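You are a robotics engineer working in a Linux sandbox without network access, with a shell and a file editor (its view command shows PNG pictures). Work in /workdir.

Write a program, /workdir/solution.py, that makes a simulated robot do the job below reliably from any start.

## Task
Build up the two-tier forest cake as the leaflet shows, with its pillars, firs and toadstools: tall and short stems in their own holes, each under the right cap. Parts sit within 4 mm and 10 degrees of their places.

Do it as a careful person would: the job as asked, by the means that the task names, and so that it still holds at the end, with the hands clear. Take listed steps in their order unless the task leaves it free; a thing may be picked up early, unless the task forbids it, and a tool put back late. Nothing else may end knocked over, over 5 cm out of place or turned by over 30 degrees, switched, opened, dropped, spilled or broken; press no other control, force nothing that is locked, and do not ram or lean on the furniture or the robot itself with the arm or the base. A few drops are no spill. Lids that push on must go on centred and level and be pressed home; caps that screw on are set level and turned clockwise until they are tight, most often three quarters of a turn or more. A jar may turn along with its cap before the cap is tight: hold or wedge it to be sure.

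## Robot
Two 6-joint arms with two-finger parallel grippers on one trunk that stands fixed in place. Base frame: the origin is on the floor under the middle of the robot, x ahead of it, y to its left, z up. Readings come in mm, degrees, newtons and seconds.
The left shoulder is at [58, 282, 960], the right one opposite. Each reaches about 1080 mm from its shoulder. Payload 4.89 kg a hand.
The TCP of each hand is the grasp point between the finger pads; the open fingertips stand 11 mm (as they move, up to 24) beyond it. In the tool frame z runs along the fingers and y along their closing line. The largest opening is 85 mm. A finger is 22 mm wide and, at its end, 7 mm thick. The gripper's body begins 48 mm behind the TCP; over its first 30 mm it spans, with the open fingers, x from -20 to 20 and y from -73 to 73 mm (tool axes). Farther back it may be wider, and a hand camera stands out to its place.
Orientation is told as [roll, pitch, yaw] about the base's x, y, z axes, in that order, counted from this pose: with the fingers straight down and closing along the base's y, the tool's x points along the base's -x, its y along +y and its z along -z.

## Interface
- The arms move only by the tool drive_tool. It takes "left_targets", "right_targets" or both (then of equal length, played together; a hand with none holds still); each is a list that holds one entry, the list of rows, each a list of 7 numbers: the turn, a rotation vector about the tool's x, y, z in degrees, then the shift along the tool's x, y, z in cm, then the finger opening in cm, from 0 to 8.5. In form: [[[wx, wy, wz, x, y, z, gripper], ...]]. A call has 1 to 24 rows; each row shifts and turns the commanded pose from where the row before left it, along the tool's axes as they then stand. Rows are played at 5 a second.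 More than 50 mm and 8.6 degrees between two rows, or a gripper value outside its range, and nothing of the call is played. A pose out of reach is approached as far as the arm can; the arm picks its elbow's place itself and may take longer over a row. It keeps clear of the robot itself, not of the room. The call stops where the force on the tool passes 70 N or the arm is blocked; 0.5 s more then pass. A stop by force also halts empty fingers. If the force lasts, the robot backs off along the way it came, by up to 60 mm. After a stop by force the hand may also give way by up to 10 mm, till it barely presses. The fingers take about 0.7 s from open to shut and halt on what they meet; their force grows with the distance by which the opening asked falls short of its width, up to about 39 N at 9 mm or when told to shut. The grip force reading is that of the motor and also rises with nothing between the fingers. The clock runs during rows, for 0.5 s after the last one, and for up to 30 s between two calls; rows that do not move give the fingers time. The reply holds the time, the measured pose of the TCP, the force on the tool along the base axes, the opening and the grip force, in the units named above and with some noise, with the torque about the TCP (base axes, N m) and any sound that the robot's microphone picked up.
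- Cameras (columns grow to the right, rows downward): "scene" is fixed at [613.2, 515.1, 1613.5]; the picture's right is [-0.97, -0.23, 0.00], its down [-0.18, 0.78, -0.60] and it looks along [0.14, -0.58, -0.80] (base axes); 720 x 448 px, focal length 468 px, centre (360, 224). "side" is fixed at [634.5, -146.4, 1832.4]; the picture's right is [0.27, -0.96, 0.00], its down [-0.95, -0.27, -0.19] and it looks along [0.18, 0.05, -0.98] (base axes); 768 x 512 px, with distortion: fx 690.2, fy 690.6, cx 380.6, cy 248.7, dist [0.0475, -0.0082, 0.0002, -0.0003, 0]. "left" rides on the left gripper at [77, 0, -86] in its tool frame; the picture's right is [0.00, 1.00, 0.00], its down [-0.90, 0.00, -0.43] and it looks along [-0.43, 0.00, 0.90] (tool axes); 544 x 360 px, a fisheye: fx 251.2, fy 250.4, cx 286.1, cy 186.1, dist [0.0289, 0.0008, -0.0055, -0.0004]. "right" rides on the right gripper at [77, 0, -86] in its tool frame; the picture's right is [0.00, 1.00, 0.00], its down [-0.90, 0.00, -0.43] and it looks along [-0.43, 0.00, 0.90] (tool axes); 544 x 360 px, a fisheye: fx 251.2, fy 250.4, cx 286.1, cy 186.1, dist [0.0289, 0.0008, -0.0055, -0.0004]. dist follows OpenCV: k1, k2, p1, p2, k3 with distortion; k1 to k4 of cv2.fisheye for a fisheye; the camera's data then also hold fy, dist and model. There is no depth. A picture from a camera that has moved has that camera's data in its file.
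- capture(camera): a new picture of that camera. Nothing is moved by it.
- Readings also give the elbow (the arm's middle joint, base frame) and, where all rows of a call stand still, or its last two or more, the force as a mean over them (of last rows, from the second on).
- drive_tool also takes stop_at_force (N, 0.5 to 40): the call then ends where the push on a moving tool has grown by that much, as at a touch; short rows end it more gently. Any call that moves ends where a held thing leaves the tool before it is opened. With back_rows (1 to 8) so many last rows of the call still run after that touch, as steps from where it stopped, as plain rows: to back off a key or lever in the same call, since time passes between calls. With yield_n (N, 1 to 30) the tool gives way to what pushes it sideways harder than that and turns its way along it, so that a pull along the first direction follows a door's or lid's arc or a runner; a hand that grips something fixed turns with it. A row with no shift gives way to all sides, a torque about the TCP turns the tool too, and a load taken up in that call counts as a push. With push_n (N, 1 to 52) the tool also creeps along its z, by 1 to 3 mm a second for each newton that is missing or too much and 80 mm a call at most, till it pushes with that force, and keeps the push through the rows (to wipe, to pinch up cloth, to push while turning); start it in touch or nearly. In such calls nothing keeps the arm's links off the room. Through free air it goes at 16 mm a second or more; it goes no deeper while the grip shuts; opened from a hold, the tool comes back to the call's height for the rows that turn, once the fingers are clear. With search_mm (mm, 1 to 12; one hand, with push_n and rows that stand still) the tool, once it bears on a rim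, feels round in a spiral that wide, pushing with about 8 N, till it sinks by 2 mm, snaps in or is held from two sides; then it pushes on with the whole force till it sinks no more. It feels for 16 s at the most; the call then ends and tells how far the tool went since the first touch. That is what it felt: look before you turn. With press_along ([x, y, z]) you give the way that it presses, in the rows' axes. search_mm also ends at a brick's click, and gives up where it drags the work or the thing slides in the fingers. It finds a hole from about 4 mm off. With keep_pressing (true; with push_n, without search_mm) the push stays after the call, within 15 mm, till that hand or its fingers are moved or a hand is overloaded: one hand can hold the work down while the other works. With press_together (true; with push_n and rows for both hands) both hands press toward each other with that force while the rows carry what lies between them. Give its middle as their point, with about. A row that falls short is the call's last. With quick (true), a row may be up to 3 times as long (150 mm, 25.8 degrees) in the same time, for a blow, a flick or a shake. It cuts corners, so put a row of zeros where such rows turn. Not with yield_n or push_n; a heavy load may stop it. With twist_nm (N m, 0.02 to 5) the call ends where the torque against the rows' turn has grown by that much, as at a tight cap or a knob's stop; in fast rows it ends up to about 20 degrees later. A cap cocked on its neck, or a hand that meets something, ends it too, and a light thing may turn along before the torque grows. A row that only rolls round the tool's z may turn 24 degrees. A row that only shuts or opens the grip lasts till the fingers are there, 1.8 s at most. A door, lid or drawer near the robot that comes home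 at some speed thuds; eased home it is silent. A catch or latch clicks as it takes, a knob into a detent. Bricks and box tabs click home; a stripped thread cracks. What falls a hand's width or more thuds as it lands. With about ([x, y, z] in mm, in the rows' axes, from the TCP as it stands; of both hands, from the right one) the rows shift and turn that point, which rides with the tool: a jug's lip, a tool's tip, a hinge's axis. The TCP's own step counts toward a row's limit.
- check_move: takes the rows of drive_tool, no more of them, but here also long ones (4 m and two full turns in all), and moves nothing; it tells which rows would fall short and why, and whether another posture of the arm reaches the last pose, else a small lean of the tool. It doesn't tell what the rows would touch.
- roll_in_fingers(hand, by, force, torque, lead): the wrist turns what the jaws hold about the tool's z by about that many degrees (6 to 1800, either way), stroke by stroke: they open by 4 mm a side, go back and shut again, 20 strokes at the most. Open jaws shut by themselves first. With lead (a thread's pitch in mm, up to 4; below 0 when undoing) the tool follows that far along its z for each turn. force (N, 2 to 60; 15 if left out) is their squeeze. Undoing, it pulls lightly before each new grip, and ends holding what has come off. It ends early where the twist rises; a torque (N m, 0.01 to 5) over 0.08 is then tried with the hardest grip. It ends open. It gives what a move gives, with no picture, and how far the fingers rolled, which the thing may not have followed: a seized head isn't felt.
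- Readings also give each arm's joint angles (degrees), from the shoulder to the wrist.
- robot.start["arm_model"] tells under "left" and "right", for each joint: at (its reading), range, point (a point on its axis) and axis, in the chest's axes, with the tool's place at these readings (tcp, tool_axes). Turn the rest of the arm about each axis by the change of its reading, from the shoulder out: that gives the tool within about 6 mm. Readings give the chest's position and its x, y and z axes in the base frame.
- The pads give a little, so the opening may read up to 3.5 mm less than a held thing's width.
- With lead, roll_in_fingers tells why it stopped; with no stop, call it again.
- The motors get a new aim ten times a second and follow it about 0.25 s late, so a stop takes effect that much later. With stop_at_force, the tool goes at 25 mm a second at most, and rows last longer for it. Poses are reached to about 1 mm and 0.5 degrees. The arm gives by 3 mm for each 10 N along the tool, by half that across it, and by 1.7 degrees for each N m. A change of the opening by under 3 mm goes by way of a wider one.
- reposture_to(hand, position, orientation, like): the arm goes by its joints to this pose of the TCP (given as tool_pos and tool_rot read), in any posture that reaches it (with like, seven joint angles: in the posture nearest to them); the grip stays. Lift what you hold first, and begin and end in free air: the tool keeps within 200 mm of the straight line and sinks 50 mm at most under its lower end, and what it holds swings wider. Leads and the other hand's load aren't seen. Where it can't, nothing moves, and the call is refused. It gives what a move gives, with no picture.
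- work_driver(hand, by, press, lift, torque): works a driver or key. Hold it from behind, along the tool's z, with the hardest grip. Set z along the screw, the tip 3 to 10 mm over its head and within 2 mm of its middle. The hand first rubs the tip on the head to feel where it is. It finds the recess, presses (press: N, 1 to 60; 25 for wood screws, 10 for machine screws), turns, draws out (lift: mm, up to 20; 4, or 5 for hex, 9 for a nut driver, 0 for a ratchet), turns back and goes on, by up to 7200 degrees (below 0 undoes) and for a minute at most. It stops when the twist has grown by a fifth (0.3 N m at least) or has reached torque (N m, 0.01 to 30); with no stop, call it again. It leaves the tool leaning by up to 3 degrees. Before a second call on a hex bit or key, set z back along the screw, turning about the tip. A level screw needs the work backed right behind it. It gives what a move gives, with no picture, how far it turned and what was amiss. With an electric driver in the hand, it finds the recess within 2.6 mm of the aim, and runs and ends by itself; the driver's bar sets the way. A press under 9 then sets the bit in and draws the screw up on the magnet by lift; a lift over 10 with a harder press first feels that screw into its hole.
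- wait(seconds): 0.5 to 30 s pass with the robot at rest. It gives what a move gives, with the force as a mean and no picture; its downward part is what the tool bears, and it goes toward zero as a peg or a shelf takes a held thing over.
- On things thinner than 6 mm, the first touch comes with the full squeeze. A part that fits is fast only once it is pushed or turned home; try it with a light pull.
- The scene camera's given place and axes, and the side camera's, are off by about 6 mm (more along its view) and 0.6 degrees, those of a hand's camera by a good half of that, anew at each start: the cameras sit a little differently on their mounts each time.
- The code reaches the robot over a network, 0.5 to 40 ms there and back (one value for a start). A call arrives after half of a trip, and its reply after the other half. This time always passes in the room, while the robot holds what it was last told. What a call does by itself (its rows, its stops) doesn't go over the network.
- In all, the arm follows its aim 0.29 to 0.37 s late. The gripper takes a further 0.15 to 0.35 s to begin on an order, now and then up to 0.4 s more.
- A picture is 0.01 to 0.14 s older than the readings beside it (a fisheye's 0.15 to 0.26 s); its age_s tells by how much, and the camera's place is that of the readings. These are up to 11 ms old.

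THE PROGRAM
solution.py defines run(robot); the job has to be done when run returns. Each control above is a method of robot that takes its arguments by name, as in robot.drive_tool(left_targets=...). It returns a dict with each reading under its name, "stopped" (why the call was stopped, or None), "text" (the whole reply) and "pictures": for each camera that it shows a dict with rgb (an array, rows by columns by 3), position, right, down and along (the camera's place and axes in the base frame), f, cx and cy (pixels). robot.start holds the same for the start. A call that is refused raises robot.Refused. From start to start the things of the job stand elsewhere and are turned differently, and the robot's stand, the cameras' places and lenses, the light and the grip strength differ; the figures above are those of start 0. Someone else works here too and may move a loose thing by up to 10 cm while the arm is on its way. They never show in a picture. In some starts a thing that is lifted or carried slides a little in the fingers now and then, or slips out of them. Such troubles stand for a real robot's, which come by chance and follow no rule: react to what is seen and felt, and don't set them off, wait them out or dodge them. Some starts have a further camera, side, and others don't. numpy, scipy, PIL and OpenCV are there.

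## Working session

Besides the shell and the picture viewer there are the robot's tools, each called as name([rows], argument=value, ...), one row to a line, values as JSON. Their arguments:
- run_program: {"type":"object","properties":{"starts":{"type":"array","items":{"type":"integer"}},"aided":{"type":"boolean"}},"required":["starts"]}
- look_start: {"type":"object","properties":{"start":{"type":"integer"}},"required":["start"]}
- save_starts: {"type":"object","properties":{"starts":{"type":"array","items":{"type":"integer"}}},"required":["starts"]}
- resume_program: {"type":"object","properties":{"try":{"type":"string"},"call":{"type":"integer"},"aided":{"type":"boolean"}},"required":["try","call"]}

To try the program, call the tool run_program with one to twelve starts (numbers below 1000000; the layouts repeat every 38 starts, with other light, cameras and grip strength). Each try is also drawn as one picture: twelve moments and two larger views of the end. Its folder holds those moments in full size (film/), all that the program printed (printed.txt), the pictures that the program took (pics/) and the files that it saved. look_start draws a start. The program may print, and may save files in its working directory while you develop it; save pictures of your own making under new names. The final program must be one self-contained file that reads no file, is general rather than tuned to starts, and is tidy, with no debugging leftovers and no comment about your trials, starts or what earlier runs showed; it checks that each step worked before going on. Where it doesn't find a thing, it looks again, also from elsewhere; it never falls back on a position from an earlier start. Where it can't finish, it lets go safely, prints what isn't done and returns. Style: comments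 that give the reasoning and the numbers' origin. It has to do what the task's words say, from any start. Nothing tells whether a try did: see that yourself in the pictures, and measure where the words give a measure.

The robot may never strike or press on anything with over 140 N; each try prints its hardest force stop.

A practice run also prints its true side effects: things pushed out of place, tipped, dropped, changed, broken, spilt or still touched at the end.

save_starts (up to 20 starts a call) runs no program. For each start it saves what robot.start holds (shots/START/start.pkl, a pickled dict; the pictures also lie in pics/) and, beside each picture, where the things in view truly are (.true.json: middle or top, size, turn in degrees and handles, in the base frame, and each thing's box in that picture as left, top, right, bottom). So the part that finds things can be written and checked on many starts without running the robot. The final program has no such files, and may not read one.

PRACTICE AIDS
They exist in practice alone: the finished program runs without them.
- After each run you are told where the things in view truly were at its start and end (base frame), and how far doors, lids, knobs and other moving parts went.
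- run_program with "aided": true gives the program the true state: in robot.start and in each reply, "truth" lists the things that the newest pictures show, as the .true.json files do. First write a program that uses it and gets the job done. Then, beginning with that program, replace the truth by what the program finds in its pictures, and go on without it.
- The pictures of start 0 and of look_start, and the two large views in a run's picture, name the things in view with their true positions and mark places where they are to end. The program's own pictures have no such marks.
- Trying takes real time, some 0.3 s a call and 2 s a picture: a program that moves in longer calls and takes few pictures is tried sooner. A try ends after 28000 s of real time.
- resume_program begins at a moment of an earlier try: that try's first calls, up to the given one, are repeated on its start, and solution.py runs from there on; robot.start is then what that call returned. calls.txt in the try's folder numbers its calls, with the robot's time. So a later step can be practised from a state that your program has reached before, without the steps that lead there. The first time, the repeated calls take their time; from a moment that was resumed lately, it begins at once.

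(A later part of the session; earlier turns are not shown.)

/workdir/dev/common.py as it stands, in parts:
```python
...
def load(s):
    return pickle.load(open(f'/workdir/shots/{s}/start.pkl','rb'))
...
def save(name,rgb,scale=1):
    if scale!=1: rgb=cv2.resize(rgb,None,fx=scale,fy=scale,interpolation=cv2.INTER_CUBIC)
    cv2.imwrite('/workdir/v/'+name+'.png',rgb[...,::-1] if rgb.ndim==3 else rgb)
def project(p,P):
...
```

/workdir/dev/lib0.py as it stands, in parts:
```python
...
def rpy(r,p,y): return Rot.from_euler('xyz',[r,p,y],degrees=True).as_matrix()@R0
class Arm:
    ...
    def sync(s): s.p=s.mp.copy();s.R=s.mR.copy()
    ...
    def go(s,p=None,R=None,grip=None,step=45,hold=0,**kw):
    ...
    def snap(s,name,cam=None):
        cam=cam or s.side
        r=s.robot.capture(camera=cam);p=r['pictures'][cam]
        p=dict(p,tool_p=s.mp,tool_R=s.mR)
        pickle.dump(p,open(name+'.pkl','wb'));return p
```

```bash
cd /workdir; head -18 runs/005_start34/printed.txt | cut -c1-120; cd dev; python3 -c "
from common import *
g=lambda n:pickle.load(open('../runs/005_start34/%s.pkl'%n,'rb'))['rgb'][::-1,::-1]
M=lambda l:np.vstack([np.hstack([g(n) for n in r]) for r in l])
save('a',M([['l0','l1'],['l2','l4'],['l5','l7']]),1.6)
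save('b',M([['r0','r1'],['r2','r3'],['r4','r5']]),1.6)
save('c',M([['g0','g1'],['g2','g3'],['f16','f0']]),1.4)
"
```

```text
left t 1.2 at [699.3 251.  998.4] err [-0.7  1.  -1.6] [ 0.   0.1 -0.1] F [ 0.1  0.1 -0.3] open 85.1 0.1 None []
left t 2.1 at [699.3 251.3 998.2] err [-0.7  1.3 -1.8] [0. 0. 0.] F [ 0.   0.3 -0.3] open 85.1 0.1 None []
left t 3.5 at [699.4 251.2 998.2] err [-0.6  1.2 -1.8] [0. 0. 0.] F [ 0.5  0.7 -0.2] open 85.1 0.1 None []
left t 4.3 at [700.2 250.8 998. ] err [-0.3  0.8 -2. ] [0. 0. 0.] F [0.6 0.1 0.5] open 85.1 0.0 None []
left t 5.1 at [701.3 250.2 999.1] err [ 0.3  0.2 -0.9] [0. 0. 0.] F [ 0.4 -1.3  0.4] open 85.1 0.1 None []
left t 5.9 at [701.3 250.2 999. ] err [-0.2  0.2 -1. ] [0. 0. 0.] F [ 0.6 -0.4 -0.1] open 85.1 0.0 None []
left t 6.7 at [701.3 250.2 999. ] err [ 0.3  0.2 -1. ] [0. 0. 0.] F [-0.7 -0.3  0. ] open 85.1 0.1 None []
left t 7.5 at [700.7 251.7 999.1] err [-0.3  1.2 -0.9] [0. 0. 0.] F [-0.3  0.7  0.5] open 85.1 0.2 None []
left t 8.3 at [701.  251.6 990.3] err [0.  1.1 0.3] [0. 0. 0.] F [ 0.3 -0.4 -1. ] open 85.1 0.0 None []
left t 9.1 at [ 700.6  251.7 1000.5] err [-0.4  1.2  0.5] [0. 0. 0.] F [-0.2 -0.6  0.5] open 85.1 0.1 None []
left t 10.3 at [798.  199.1 949.4] err [-2.  -0.9 -0.6] [ 0.1  0.2 -0.1] F [-0.4  0.5 -0.1] open 85.1 0.1 None []
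left t 11.2 at [801.  199.9 950.2] err [ 1.  -0.1  0.2] [0. 0. 0.] F [-0.2 -0.2  0.3] open 85.1 0.1 None []
left t 12.0 at [800.3 200.6 950.1] err [0.3 0.6 0.1] [0. 0. 0.] F [ 0.1 -0.2 -0.6] open 85.1 0.1 None []
left t 12.8 at [800.3 200.5 950.1] err [0.3 0.5 0.1] [0. 0. 0.] F [ 1.   0.1 -0.7] open 85.1 0.0 None []
left t 14.0 at [789.6 120.3 850.6] err [-0.4  0.3  0.6] [-0.1 -0.2 -0. ] F [ 0.2 -0.6  0.6] open 85.1 0.2 None []
left t 15.2 at [720.1 174.3 799.9] err [ 0.1 -0.7 -0.1] [-0.1 -0.1 -0. ] F [0.2 0.9 0.8] open 85.1 0.0 None []
left t 16.4 at [720.2 174.1 901.5] err [ 0.2 -0.9  1.5] [0.  0.1 0. ] F [ 0.  -0.2 -0.3] open 85.1 0.1 None []
left t 18.4 at [901.  410.5 900.2] err [1.  0.5 0.2] [-0.1  0.2 -0.1] F [ 0.7 -0.3  0.6] open 85.1 0.0 None []
```

View /workdir/v/a.png

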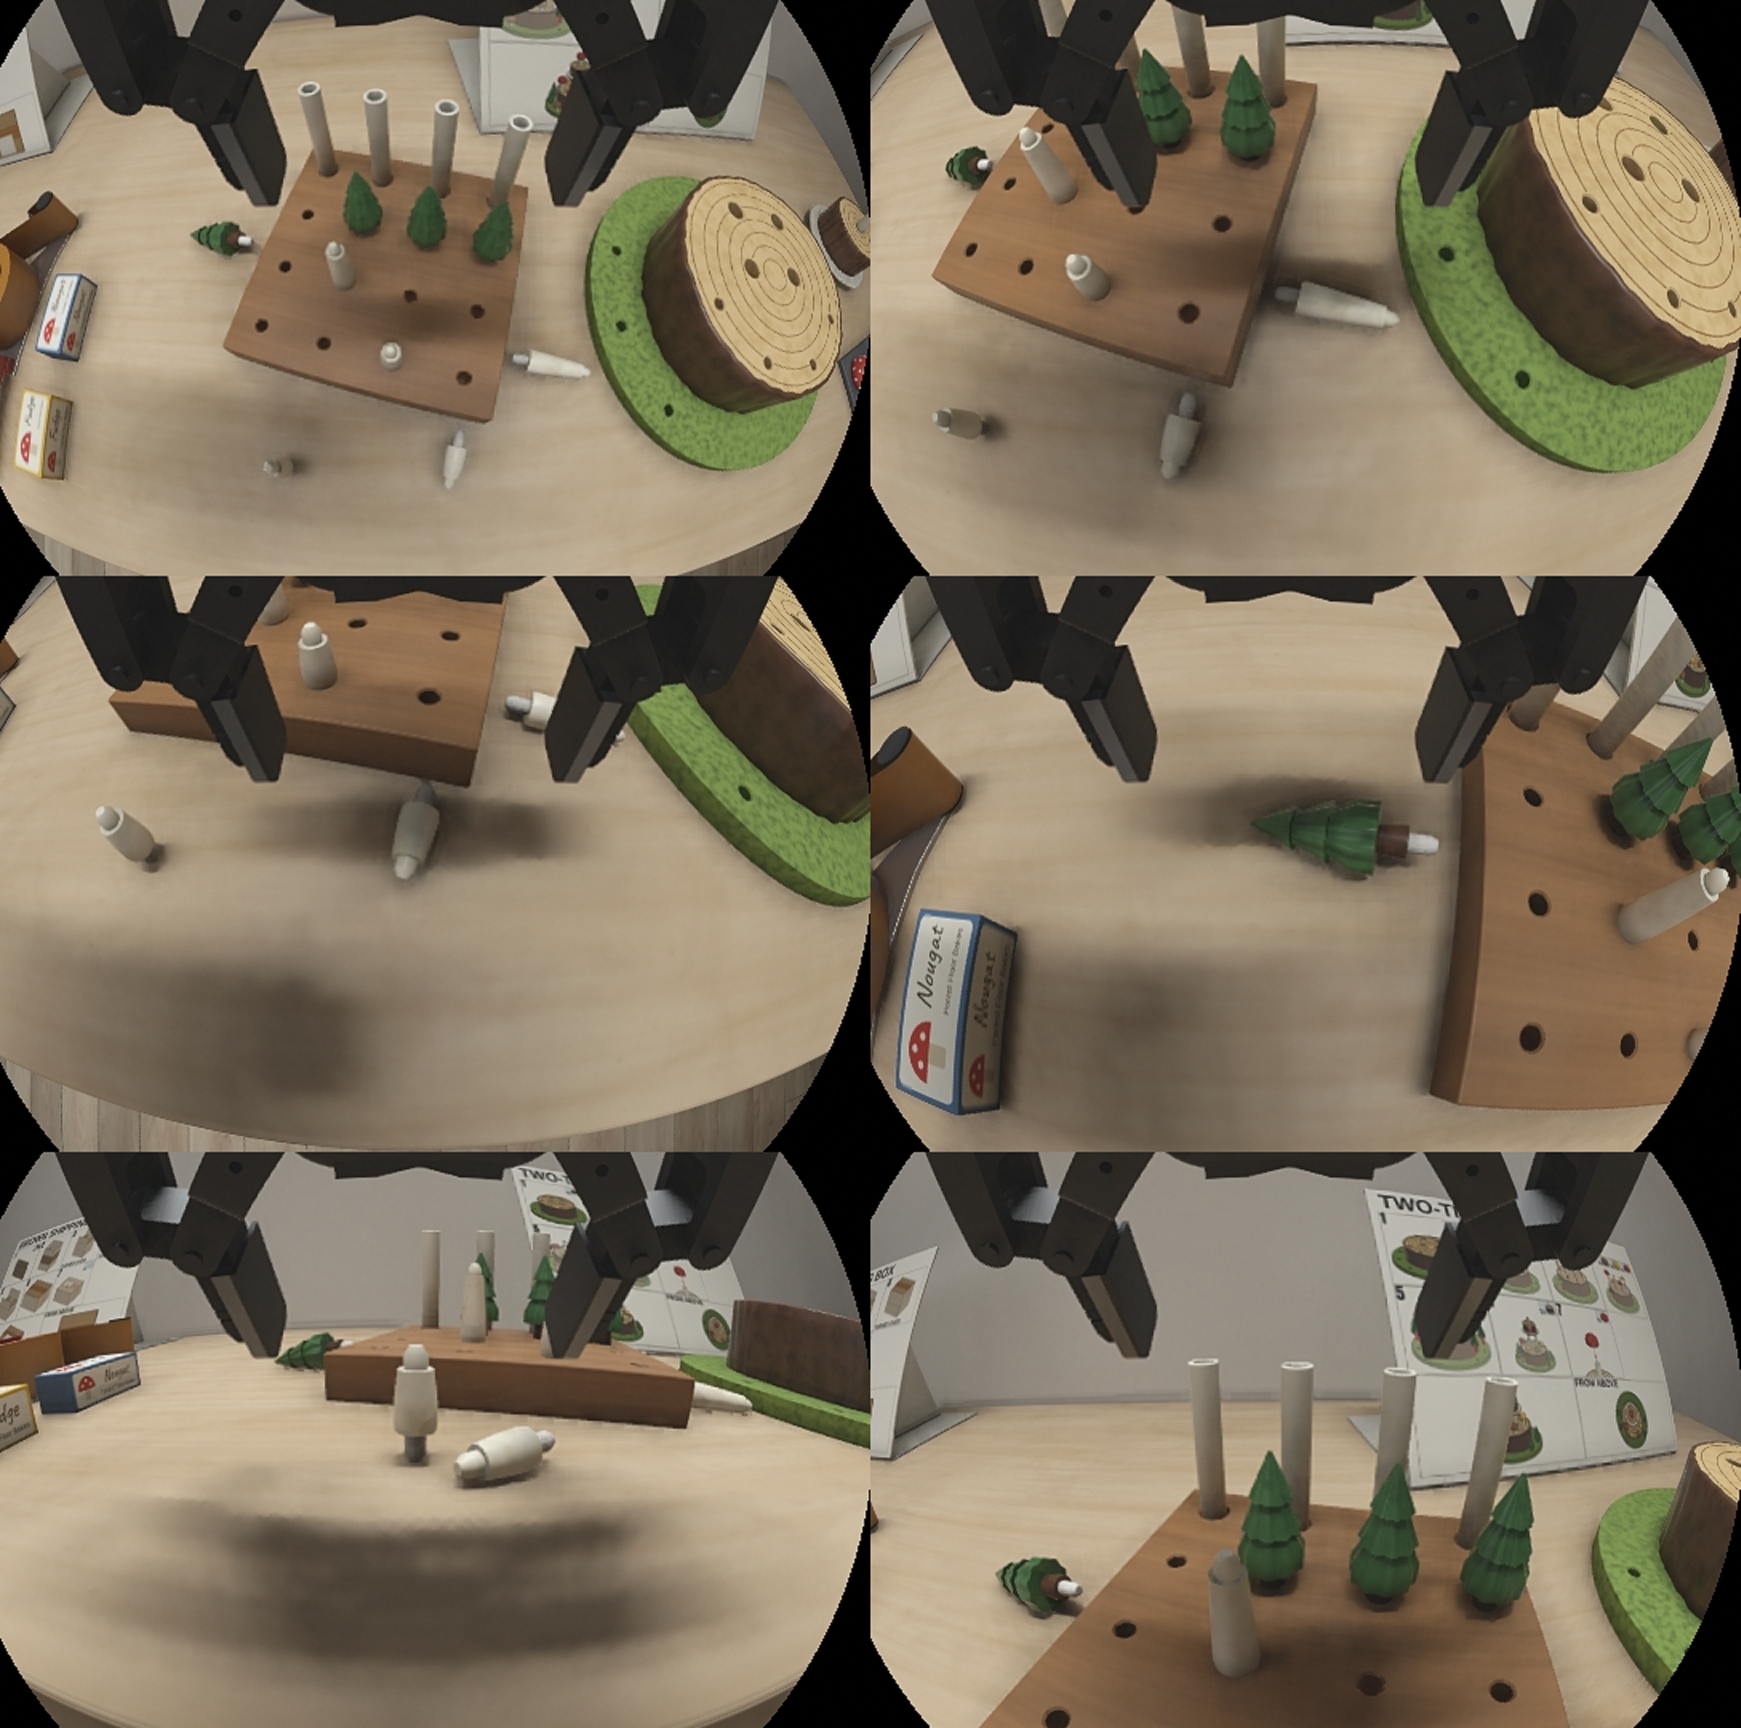

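View /workdir/v/b.png

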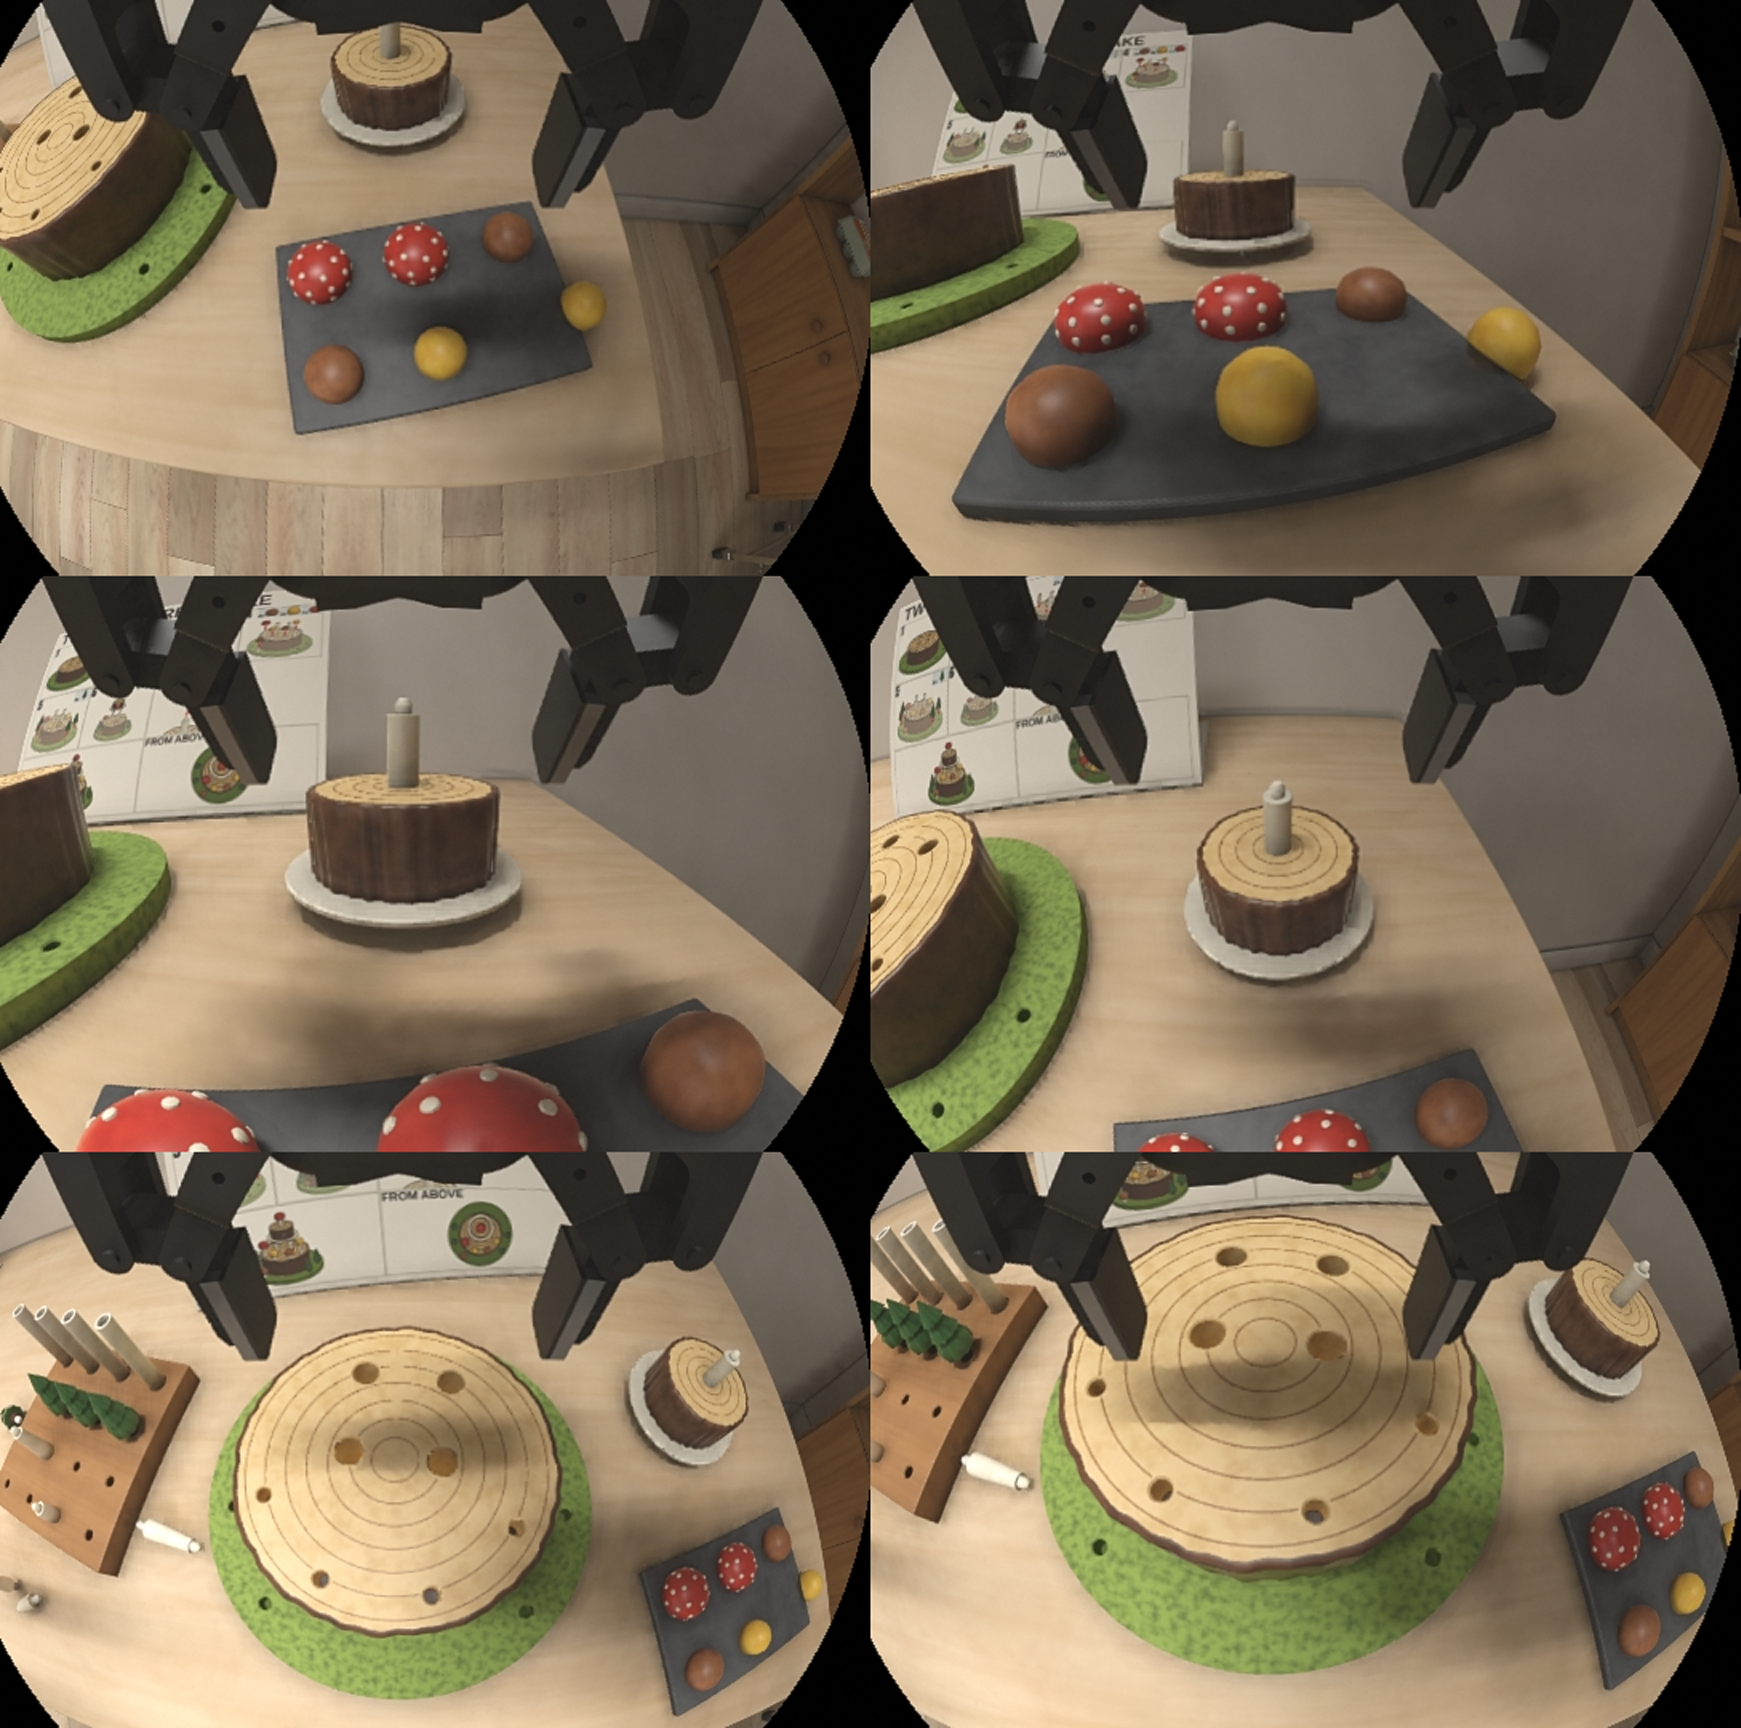

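View /workdir/v/c.png

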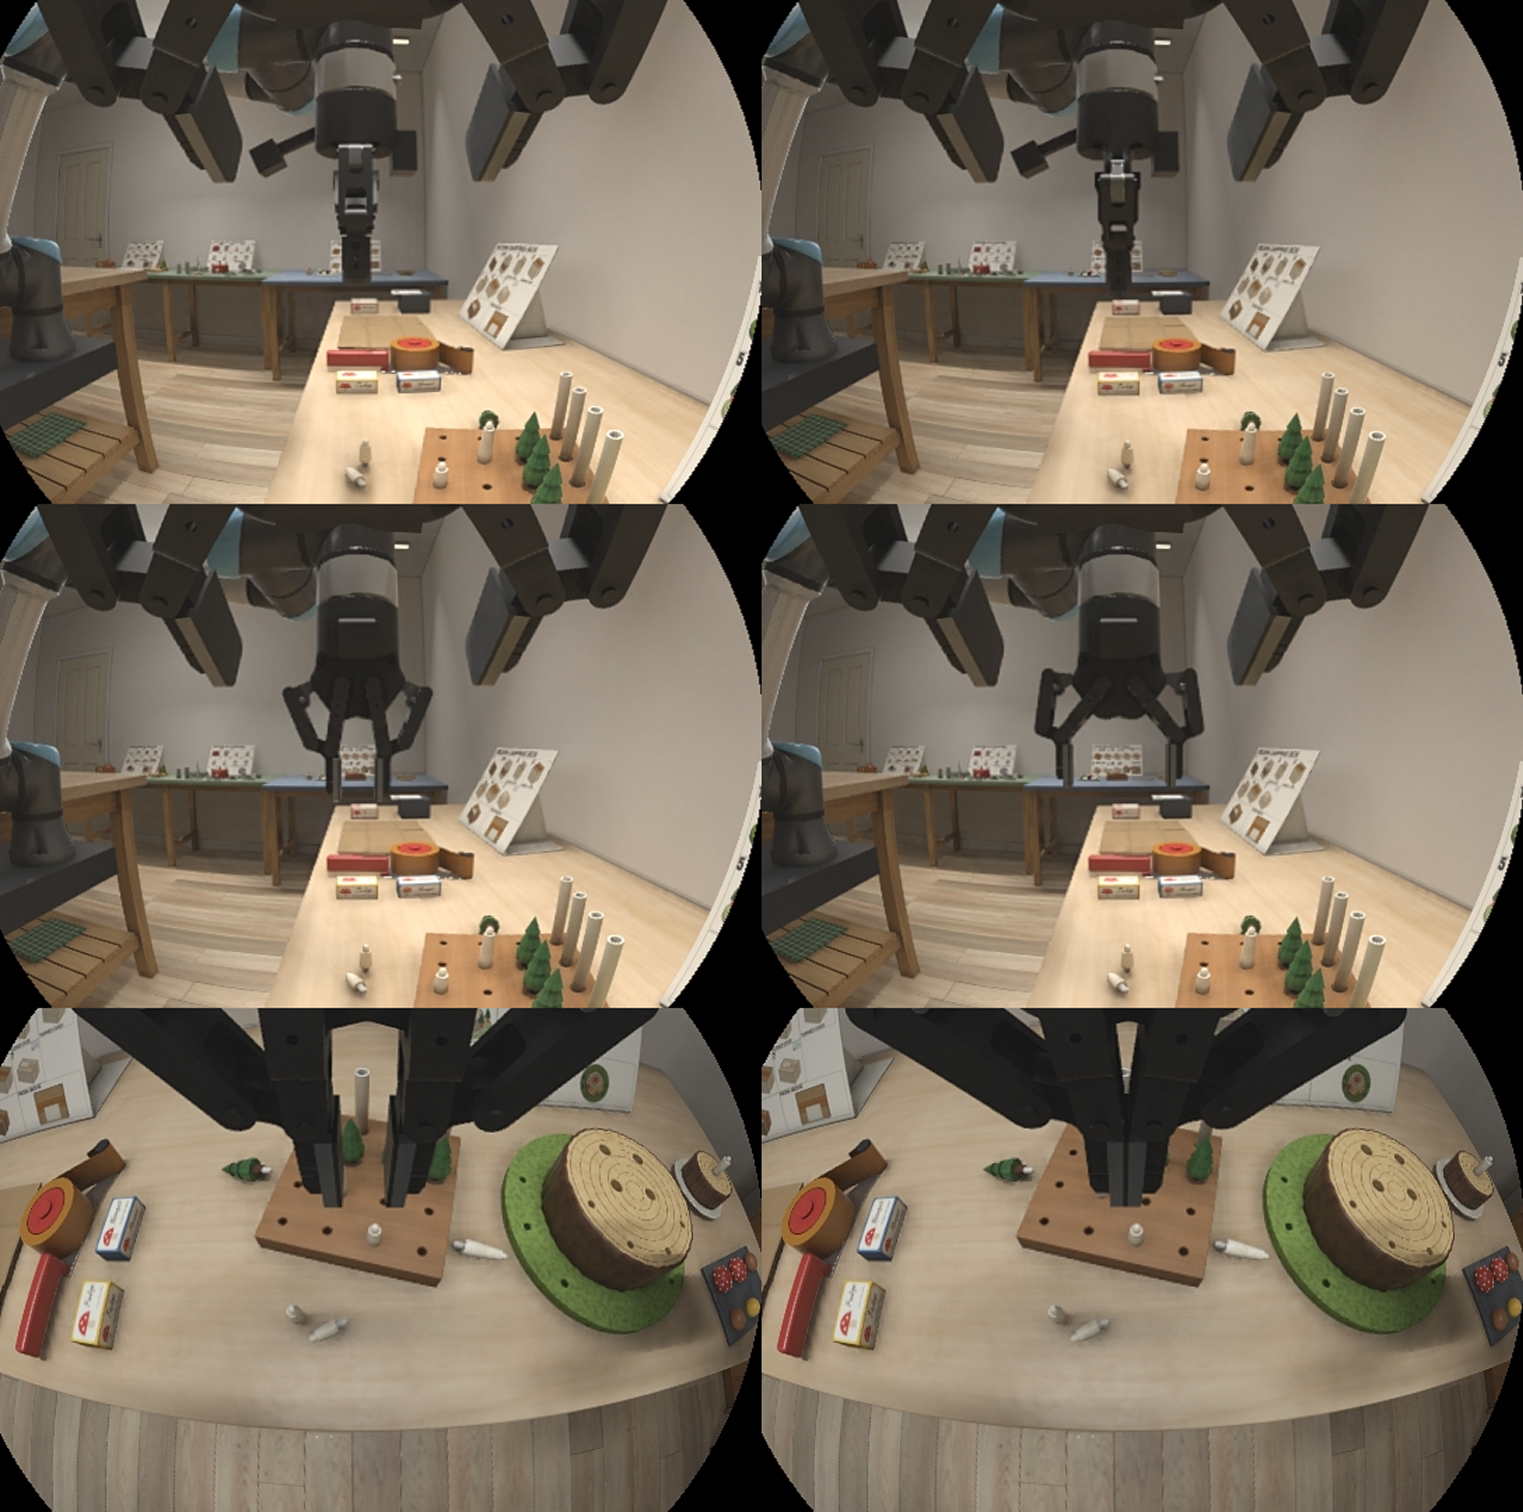

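```bash
cd /workdir/dev; cat >> common.py <<'E'
def plane_view(p,o,ax,ay,xr,yr,res):
    xs=np.arange(xr[0],xr[1],res);ys=np.arange(yr[1],yr[0],-res)
    X,Y=np.meshgrid(xs,ys)
    P=np.array(o,float)+X[...,None]*np.array(ax,float)+Y[...,None]*np.array(ay,float)
    uv=project(p,P).astype(np.float32)
    return cv2.remap(p['rgb'],uv[...,0],uv[...,1],cv2.INTER_CUBIC)
def grid(im,xr,yr,res,step,gain=1):
    im=np.clip(im*float(gain),0,255).astype(np.uint8);o=im.copy()
    for x in range(int(np.ceil(xr[0]/step)*step),int(xr[1]),step):
        u=int(round((x-xr[0])/res));cv2.line(o,(u,0),(u,9999),(0,255,255),1);cv2.putText(im,str(x),(u+1,10),0,.35,(255,0,255));cv2.putText(o,str(x),(u+1,10),0,.35,(255,0,255))
    for y in range(int(np.ceil(yr[0]/step)*step),int(yr[1]),step):
        v=int(round((yr[1]-y)/res));cv2.line(o,(0,v),(9999,v),(0,255,255),1);cv2.putText(im,str(y),(0,v-1),0,.35,(255,0,255));cv2.putText(o,str(y),(0,v-1),0,.35,(255,0,255))
    return cv2.addWeighted(im,.7,o,.3,0)
E
python3 -c "
from common import *
g=lambda n:pickle.load(open('../runs/005_start34/%s.pkl'%n,'rb'))
ims=[]
for n in ['g1','g2','g3']:
    xr=(-120,110);yr=(-40,260)
    ims.append(grid(plane_view(g(n),[700,228,999.5],[1,0,0],[0,0,1],xr,yr,.4),xr,yr,.4,20,1.8))
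save('a',np.hstack(ims))
"
cd ..; cat dev/lib0.py > solution.py; cat >> solution.py <<'E'
def run(robot):
    L=Arm(robot,'left');A=Arm(robot,'right')
    def fix(a,p,R,n=0,**kw):
        a.sync();a.go(p,R,hold=1,**kw)
    k=0
    for p,t,y in [([800,-100,900],0,0),([800,-100,900],0,60),([800,-130,900],0,120),([800,-130,900],0,-60),([800,-130,900],0,-120),([850,-90,900],30,0),([850,-50,900],30,50),([720,-90,900],0,0),([780,0,880],20,-40),([780,-200,880],20,40),([800,-100,1000],0,0)]:
        fix(A,p,rpy(0,-t,y));A.snap('r%d'%k);k+=1
    fix(A,[700,-250,1000],rpy(0,0,0))
    fix(A,[840,-366,900],rpy(0,-50,0))
    fix(A,[870,-366,900],rpy(0,0,0));A.snap('t0')
    # pick the tier by its stem
    fix(A,[904,-366,900],rpy(0,-10,0),grip=40)
    fix(A,[904,-366,832],rpy(0,-10,0));A.snap('t1')
    A.go(grip=0,hold=5);A.snap('t2')
    fix(A,[904,-366,950],rpy(0,-10,0));A.go(hold=3);A.snap('t3')
    fix(A,[700,-50,1150],rpy(0,-10,0));A.go(hold=3);A.snap('t4')
    k=0
    for p,t,y in [([780,50,900],20,-30),([780,50,900],30,-70),([720,0,900],0,0),([800,200,900],0,0),([800,200,900],0,70),([800,200,900],0,-70),([830,200,920],30,0)]:
        if k<3 and 0: continue
        if k==2: k+=1;continue
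        fix(L,p,rpy(0,-t,y));L.snap('l%d'%k);k+=1
    fix(L,[700,250,980],rpy(0,0,0))
    fix(L,[700,110,1010],rpy(0,-85,-90));L.snap('u0')
    fix(L,[700,60,990],rpy(0,-100,-90));L.snap('u1')
    fix(L,[700,250,980],rpy(0,-60,-90))
    fix(A,[904,-366,950],rpy(0,-10,0))
    fix(A,[904,-366,840],rpy(0,-10,0))
    A.go([904,-366,825],stop_at_force=3)
    A.go(grip=40,hold=4)
    fix(A,[904,-366,950],rpy(0,-10,0))
E
```

```text
(no output)
```

View /workdir/v/a.png

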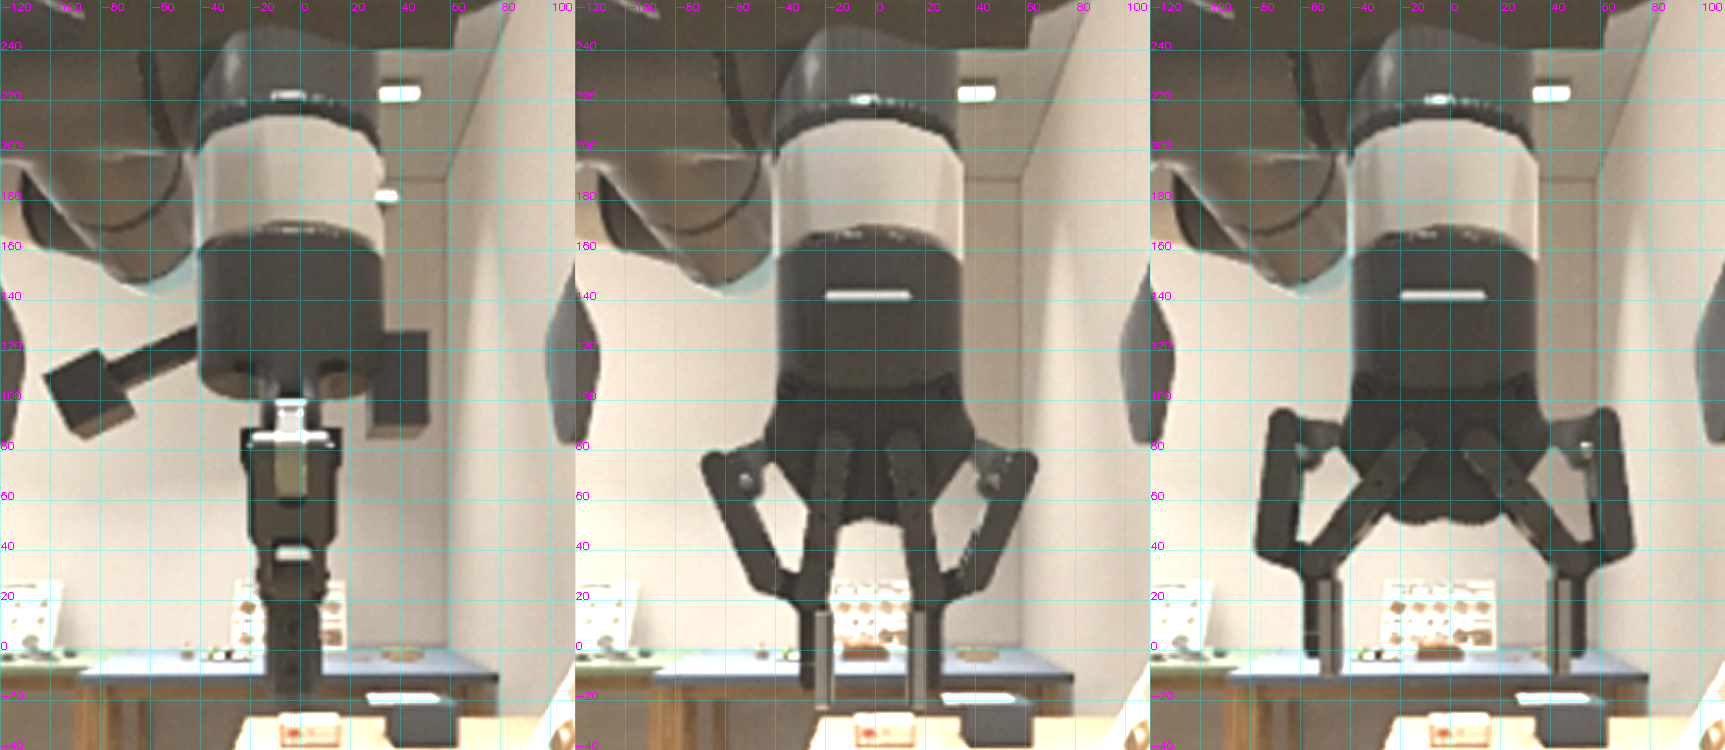

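```bash
cd /workdir; python3 - <<'E'
s=open('solution.py').read()
s=s.replace("fix(A,[700,-50,1150],rpy(0,-10,0));A.go","fix(A,[700,-300,1150],rpy(0,-10,0));A.go")
s=s.replace("    fix(L,[700,110,1010],rpy(0,-85,-90))","    fix(A,[700,-50,1150],rpy(0,-10,0))\n    fix(L,[700,110,1010],rpy(0,-85,-90))")
s=s.replace("    fix(A,[904,-366,950],rpy(0,-10,0))\n    fix(A,[904,-366,840]","    fix(A,[904,-366,1050],rpy(0,-10,0))\n    fix(A,[904,-366,840]")
s+="    print('.'*3000)\n"
open('solution.py','w').write(s)
E
```

```text
(no output)
```

run_program(starts=[34], aided=true)

```text
start 34: the program ran to its end; ended at 86 s after 61 calls; force stops 0; side effects: none; picture: runs/006_start34/film.png
truly, at the start (base frame, mm): forest cake middle [826.0, -93.0, 780.0], turned -98.0 degrees; cake pillar middle [955.0, 275.0, 801.0], turned -104.0 degrees; cake pillar middle [943.0, 227.0, 801.0], turned -104.0 degrees; cake pillar middle [931.0, 178.0, 801.0], turned -104.0 degrees; cake pillar middle [919.0, 130.0, 801.0], turned -104.0 degrees; small cake tier middle [904.0, -366.0, 791.0], turned -118.0 degrees; tall toadstool stem middle [846.0, 251.0, 788.0], turned -104.0 degrees; red toadstool cap middle [731.0, -322.0, 758.0], turned -78.0 degrees; short toadstool stem middle [709.0, 292.0, 761.0], turned 100.0 degrees; yellow toadstool cap middle [678.0, -398.0, 759.0], turned -78.0 degrees; short toadstool stem middle [718.0, 172.0, 747.0], turned -92.0 degrees; brown toadstool cap middle [757.0, -447.0, 758.0], turned -78.0 degrees; tall toadstool stem middle [784.0, 95.0, 748.0], turned 1.0 degrees; yellow toadstool cap middle [707.0, -496.0, 757.0], turned -1.0 degrees; short toadstool stem middle [786.0, 215.0, 777.0], turned -104.0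 degrees; brown toadstool cap middle [665.0, -336.0, 758.0], turned -78.0 degrees
truly, at the end (base frame, mm): forest cake middle [826.0, -93.0, 780.0], turned -98.0 degrees; cake pillar middle [955.0, 275.0, 801.0], turned -104.0 degrees; cake pillar middle [943.0, 227.0, 801.0], turned -104.0 degrees; cake pillar middle [931.0, 178.0, 801.0], turned -104.0 degrees; cake pillar middle [919.0, 130.0, 801.0], turned -104.0 degrees; small cake tier middle [906.0, -365.0, 791.0], turned -119.0 degrees; tall toadstool stem middle [846.0, 251.0, 788.0], turned -104.0 degrees; red toadstool cap middle [731.0, -322.0, 758.0], turned -78.0 degrees; short toadstool stem middle [709.0, 292.0, 761.0], turned 100.0 degrees; yellow toadstool cap middle [678.0, -398.0, 759.0], turned -78.0 degrees; short toadstool stem middle [718.0, 172.0, 747.0], turned -92.0 degrees; brown toadstool cap middle [757.0, -447.0, 758.0], turned -78.0 degrees; tall toadstool stem middle [784.0, 95.0, 748.0], turned 1.0 degrees; yellow toadstool cap middle [707.0, -496.0, 757.0], turned -1.0 degrees; short toadstool stem middle [786.0, 215.0, 777.0], turned -104.0 degrees; brown toadstool cap middle [665.0, -336.0, 758.0], turned -78.0 degrees
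................................................................................................................................................................................................................................................................................................................................................................................................................................................................................................................................................................................................................................................................................................................................................................................................................................................................................................................................................................................................................................................................................................................................................................................................................................................................................................................................................................................................................................................................................................................................................................................................................................................................................................................................................................................................................................................................................................................................................................................................................................................................................................................................................................................................................................................................................................................................................................................................................................................................................................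...................................................................................................
```

```bash
cd /workdir; grep -v '^\.\.\.' runs/006_start34/printed.txt | sed -n '15,22p;32,60p' | cut -c1-150 | grep -v -e '^left_' -e '^right_' -e chest; cd dev; python3 -c "
from common import *
g=lambda n:pickle.load(open('../runs/006_start34/%s.pkl'%n,'rb'))['rgb'][::-1,::-1]
M=lambda l:np.vstack([np.hstack([g(n) for n in r]) for r in l])
save('a',M([['t1','t3'],['u0','u1']]),1.6)
"
```

```text
right t 38.9 at [ 903.1 -365.5  901.1] err [-0.9  0.5  1.1] [ 0.2  -0.2   0.04] F [ 0.8 -0.8  0.4] open 40.4 0.1 None []
right t 40.1 at [ 904.  -367.5  830.9] err [ 0.  -1.5 -1.1] [-0.2   0.1   0.07] F [-1.2  0.1 -1. ] open 40.4 0.1 None []
right t 42.5 at [ 904.  -367.3  831.1] err [ 0.  -1.3 -0.9] [-0.1   0.1   0.08] F [-0.4  1.   0.3] open 16.0 34.6 None []
right t 44.0 at [ 905.9 -365.7  950.6] err [1.9 0.3 0.6] [-0.2   0.1   0.07] F [-0.2 -0.7 -2.6] open 16.0 34.6 None []
right t 45.4 at [ 905.9 -365.7  950.4] err [1.9 0.3 0.4] [-0.2   0.1   0.07] F [-0.1 -0.2 -2.5] open 16.0 35.0 None []
right t 47.6 at [ 700.2 -301.4 1147.8] err [ 0.2 -1.4 -2.2] [ 0.1   0.1  -0.38] F [-0.4 -0.2 -2.7] open 16.0 35.1 None []
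right t 49.0 at [ 700.5 -301.6 1147.5] err [ 0.5 -1.6 -2.5] [ 0.1   0.1  -0.38] F [ 0.6  0.2 -2.2] open 16.0 34.9 None []
left t 51.4 at [779.9  51.  899.2] err [-0.1  1.  -0.8] [-0.06  0.27  0.13] F [-0.1 -0.2  0.7] open 85.1 0.1 None []
left t 74.8 at [ 700.6   94.  1004.1] err [ 0.6 34.  14.1] [10.63  0.32  0.07] F [0.5 0.9 0.4] open 85.1 0.1 None []
['left hand out of reach, approached as far as the arm can: row 1 (row 1: joint 6 at its end (1 is at the shoulder); short by 8.0 mm and 3.0 degrees)'
left t 76.8 at [700.1 249.  979.9] err [ 0.1 -1.  -0.1] [-0.2  -0.2  -0.15] F [-0.4  0.9  0.3] open 85.1 0.1 None []
right t 79.6 at [ 905.3 -367.7 1050.4] err [ 1.3 -1.7  0.4] [-0.1  -0.3   0.08] F [ 0.1 -0.5 -2. ] open 16.0 35.2 None []
right t 81.4 at [ 905.8 -365.7  838.7] err [ 1.8  0.3 -1.3] [-0.1  -0.1   0.08] F [ 0.3  0.6 -2.2] open 16.0 35.2 None []
right t 82.7 at [ 906.7 -365.3  831.3] err [2.7 0.7 6.3] [-0.1  -0.1   0.08] F [ 0.   0.1 -1.6] open 16.0 34.9 stopped in row 1 (right hand): the forc
["right joints allow a turn about the tool's z of: [180.0, -170.0]", "stopped in row 1 (right hand): the force on the tool changed by as much as was a
clock: 82.7
right joints allow a turn about the tool's z of: [180.0, -170.0]
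stopped in row 1 (right hand): the force on the tool changed by as much as was asked; the commanded pose now lies on the row's line, as far along as t
right t 84.7 at [ 905.4 -365.8  831.3] err [-1.3 -0.5  0. ] [0. 0. 0.] F [ 0.  -0.2  0.4] open 40.0 0.0 None []
```

View /workdir/v/a.png

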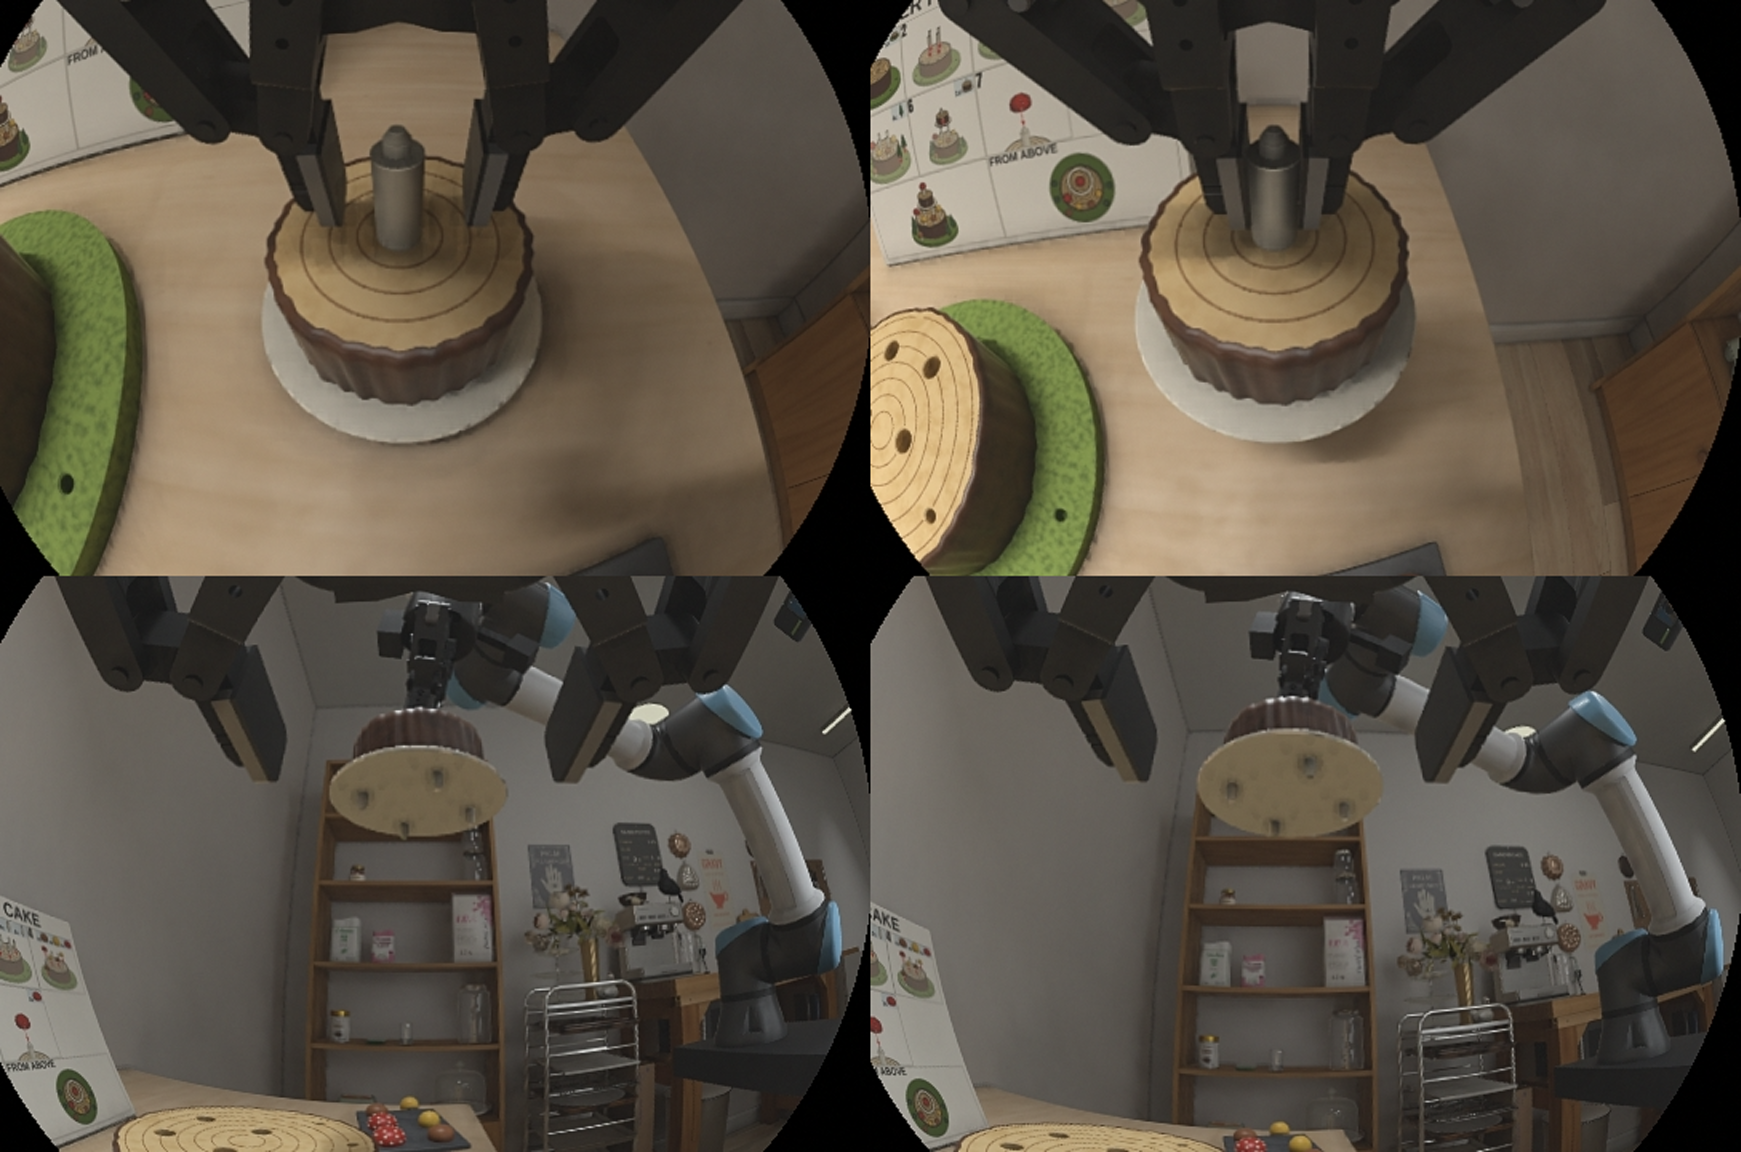

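```bash
cd /workdir/dev; python3 -c "
from common import *
g=lambda n:pickle.load(open('../runs/006_start34/%s.pkl'%n,'rb'))
a=np.radians(-98);ax=[np.cos(a),np.sin(a),0];ay=[-np.sin(a),np.cos(a),0]
xr=yr=(-160,160)
ims=[grid(plane_view(g('r10'),[826,-93,z],ax,ay,xr,yr,.4),xr,yr,.4,20,1.) for z in (820,755)]
save('a',np.hstack(ims))
"
```

```text
(no output)
```

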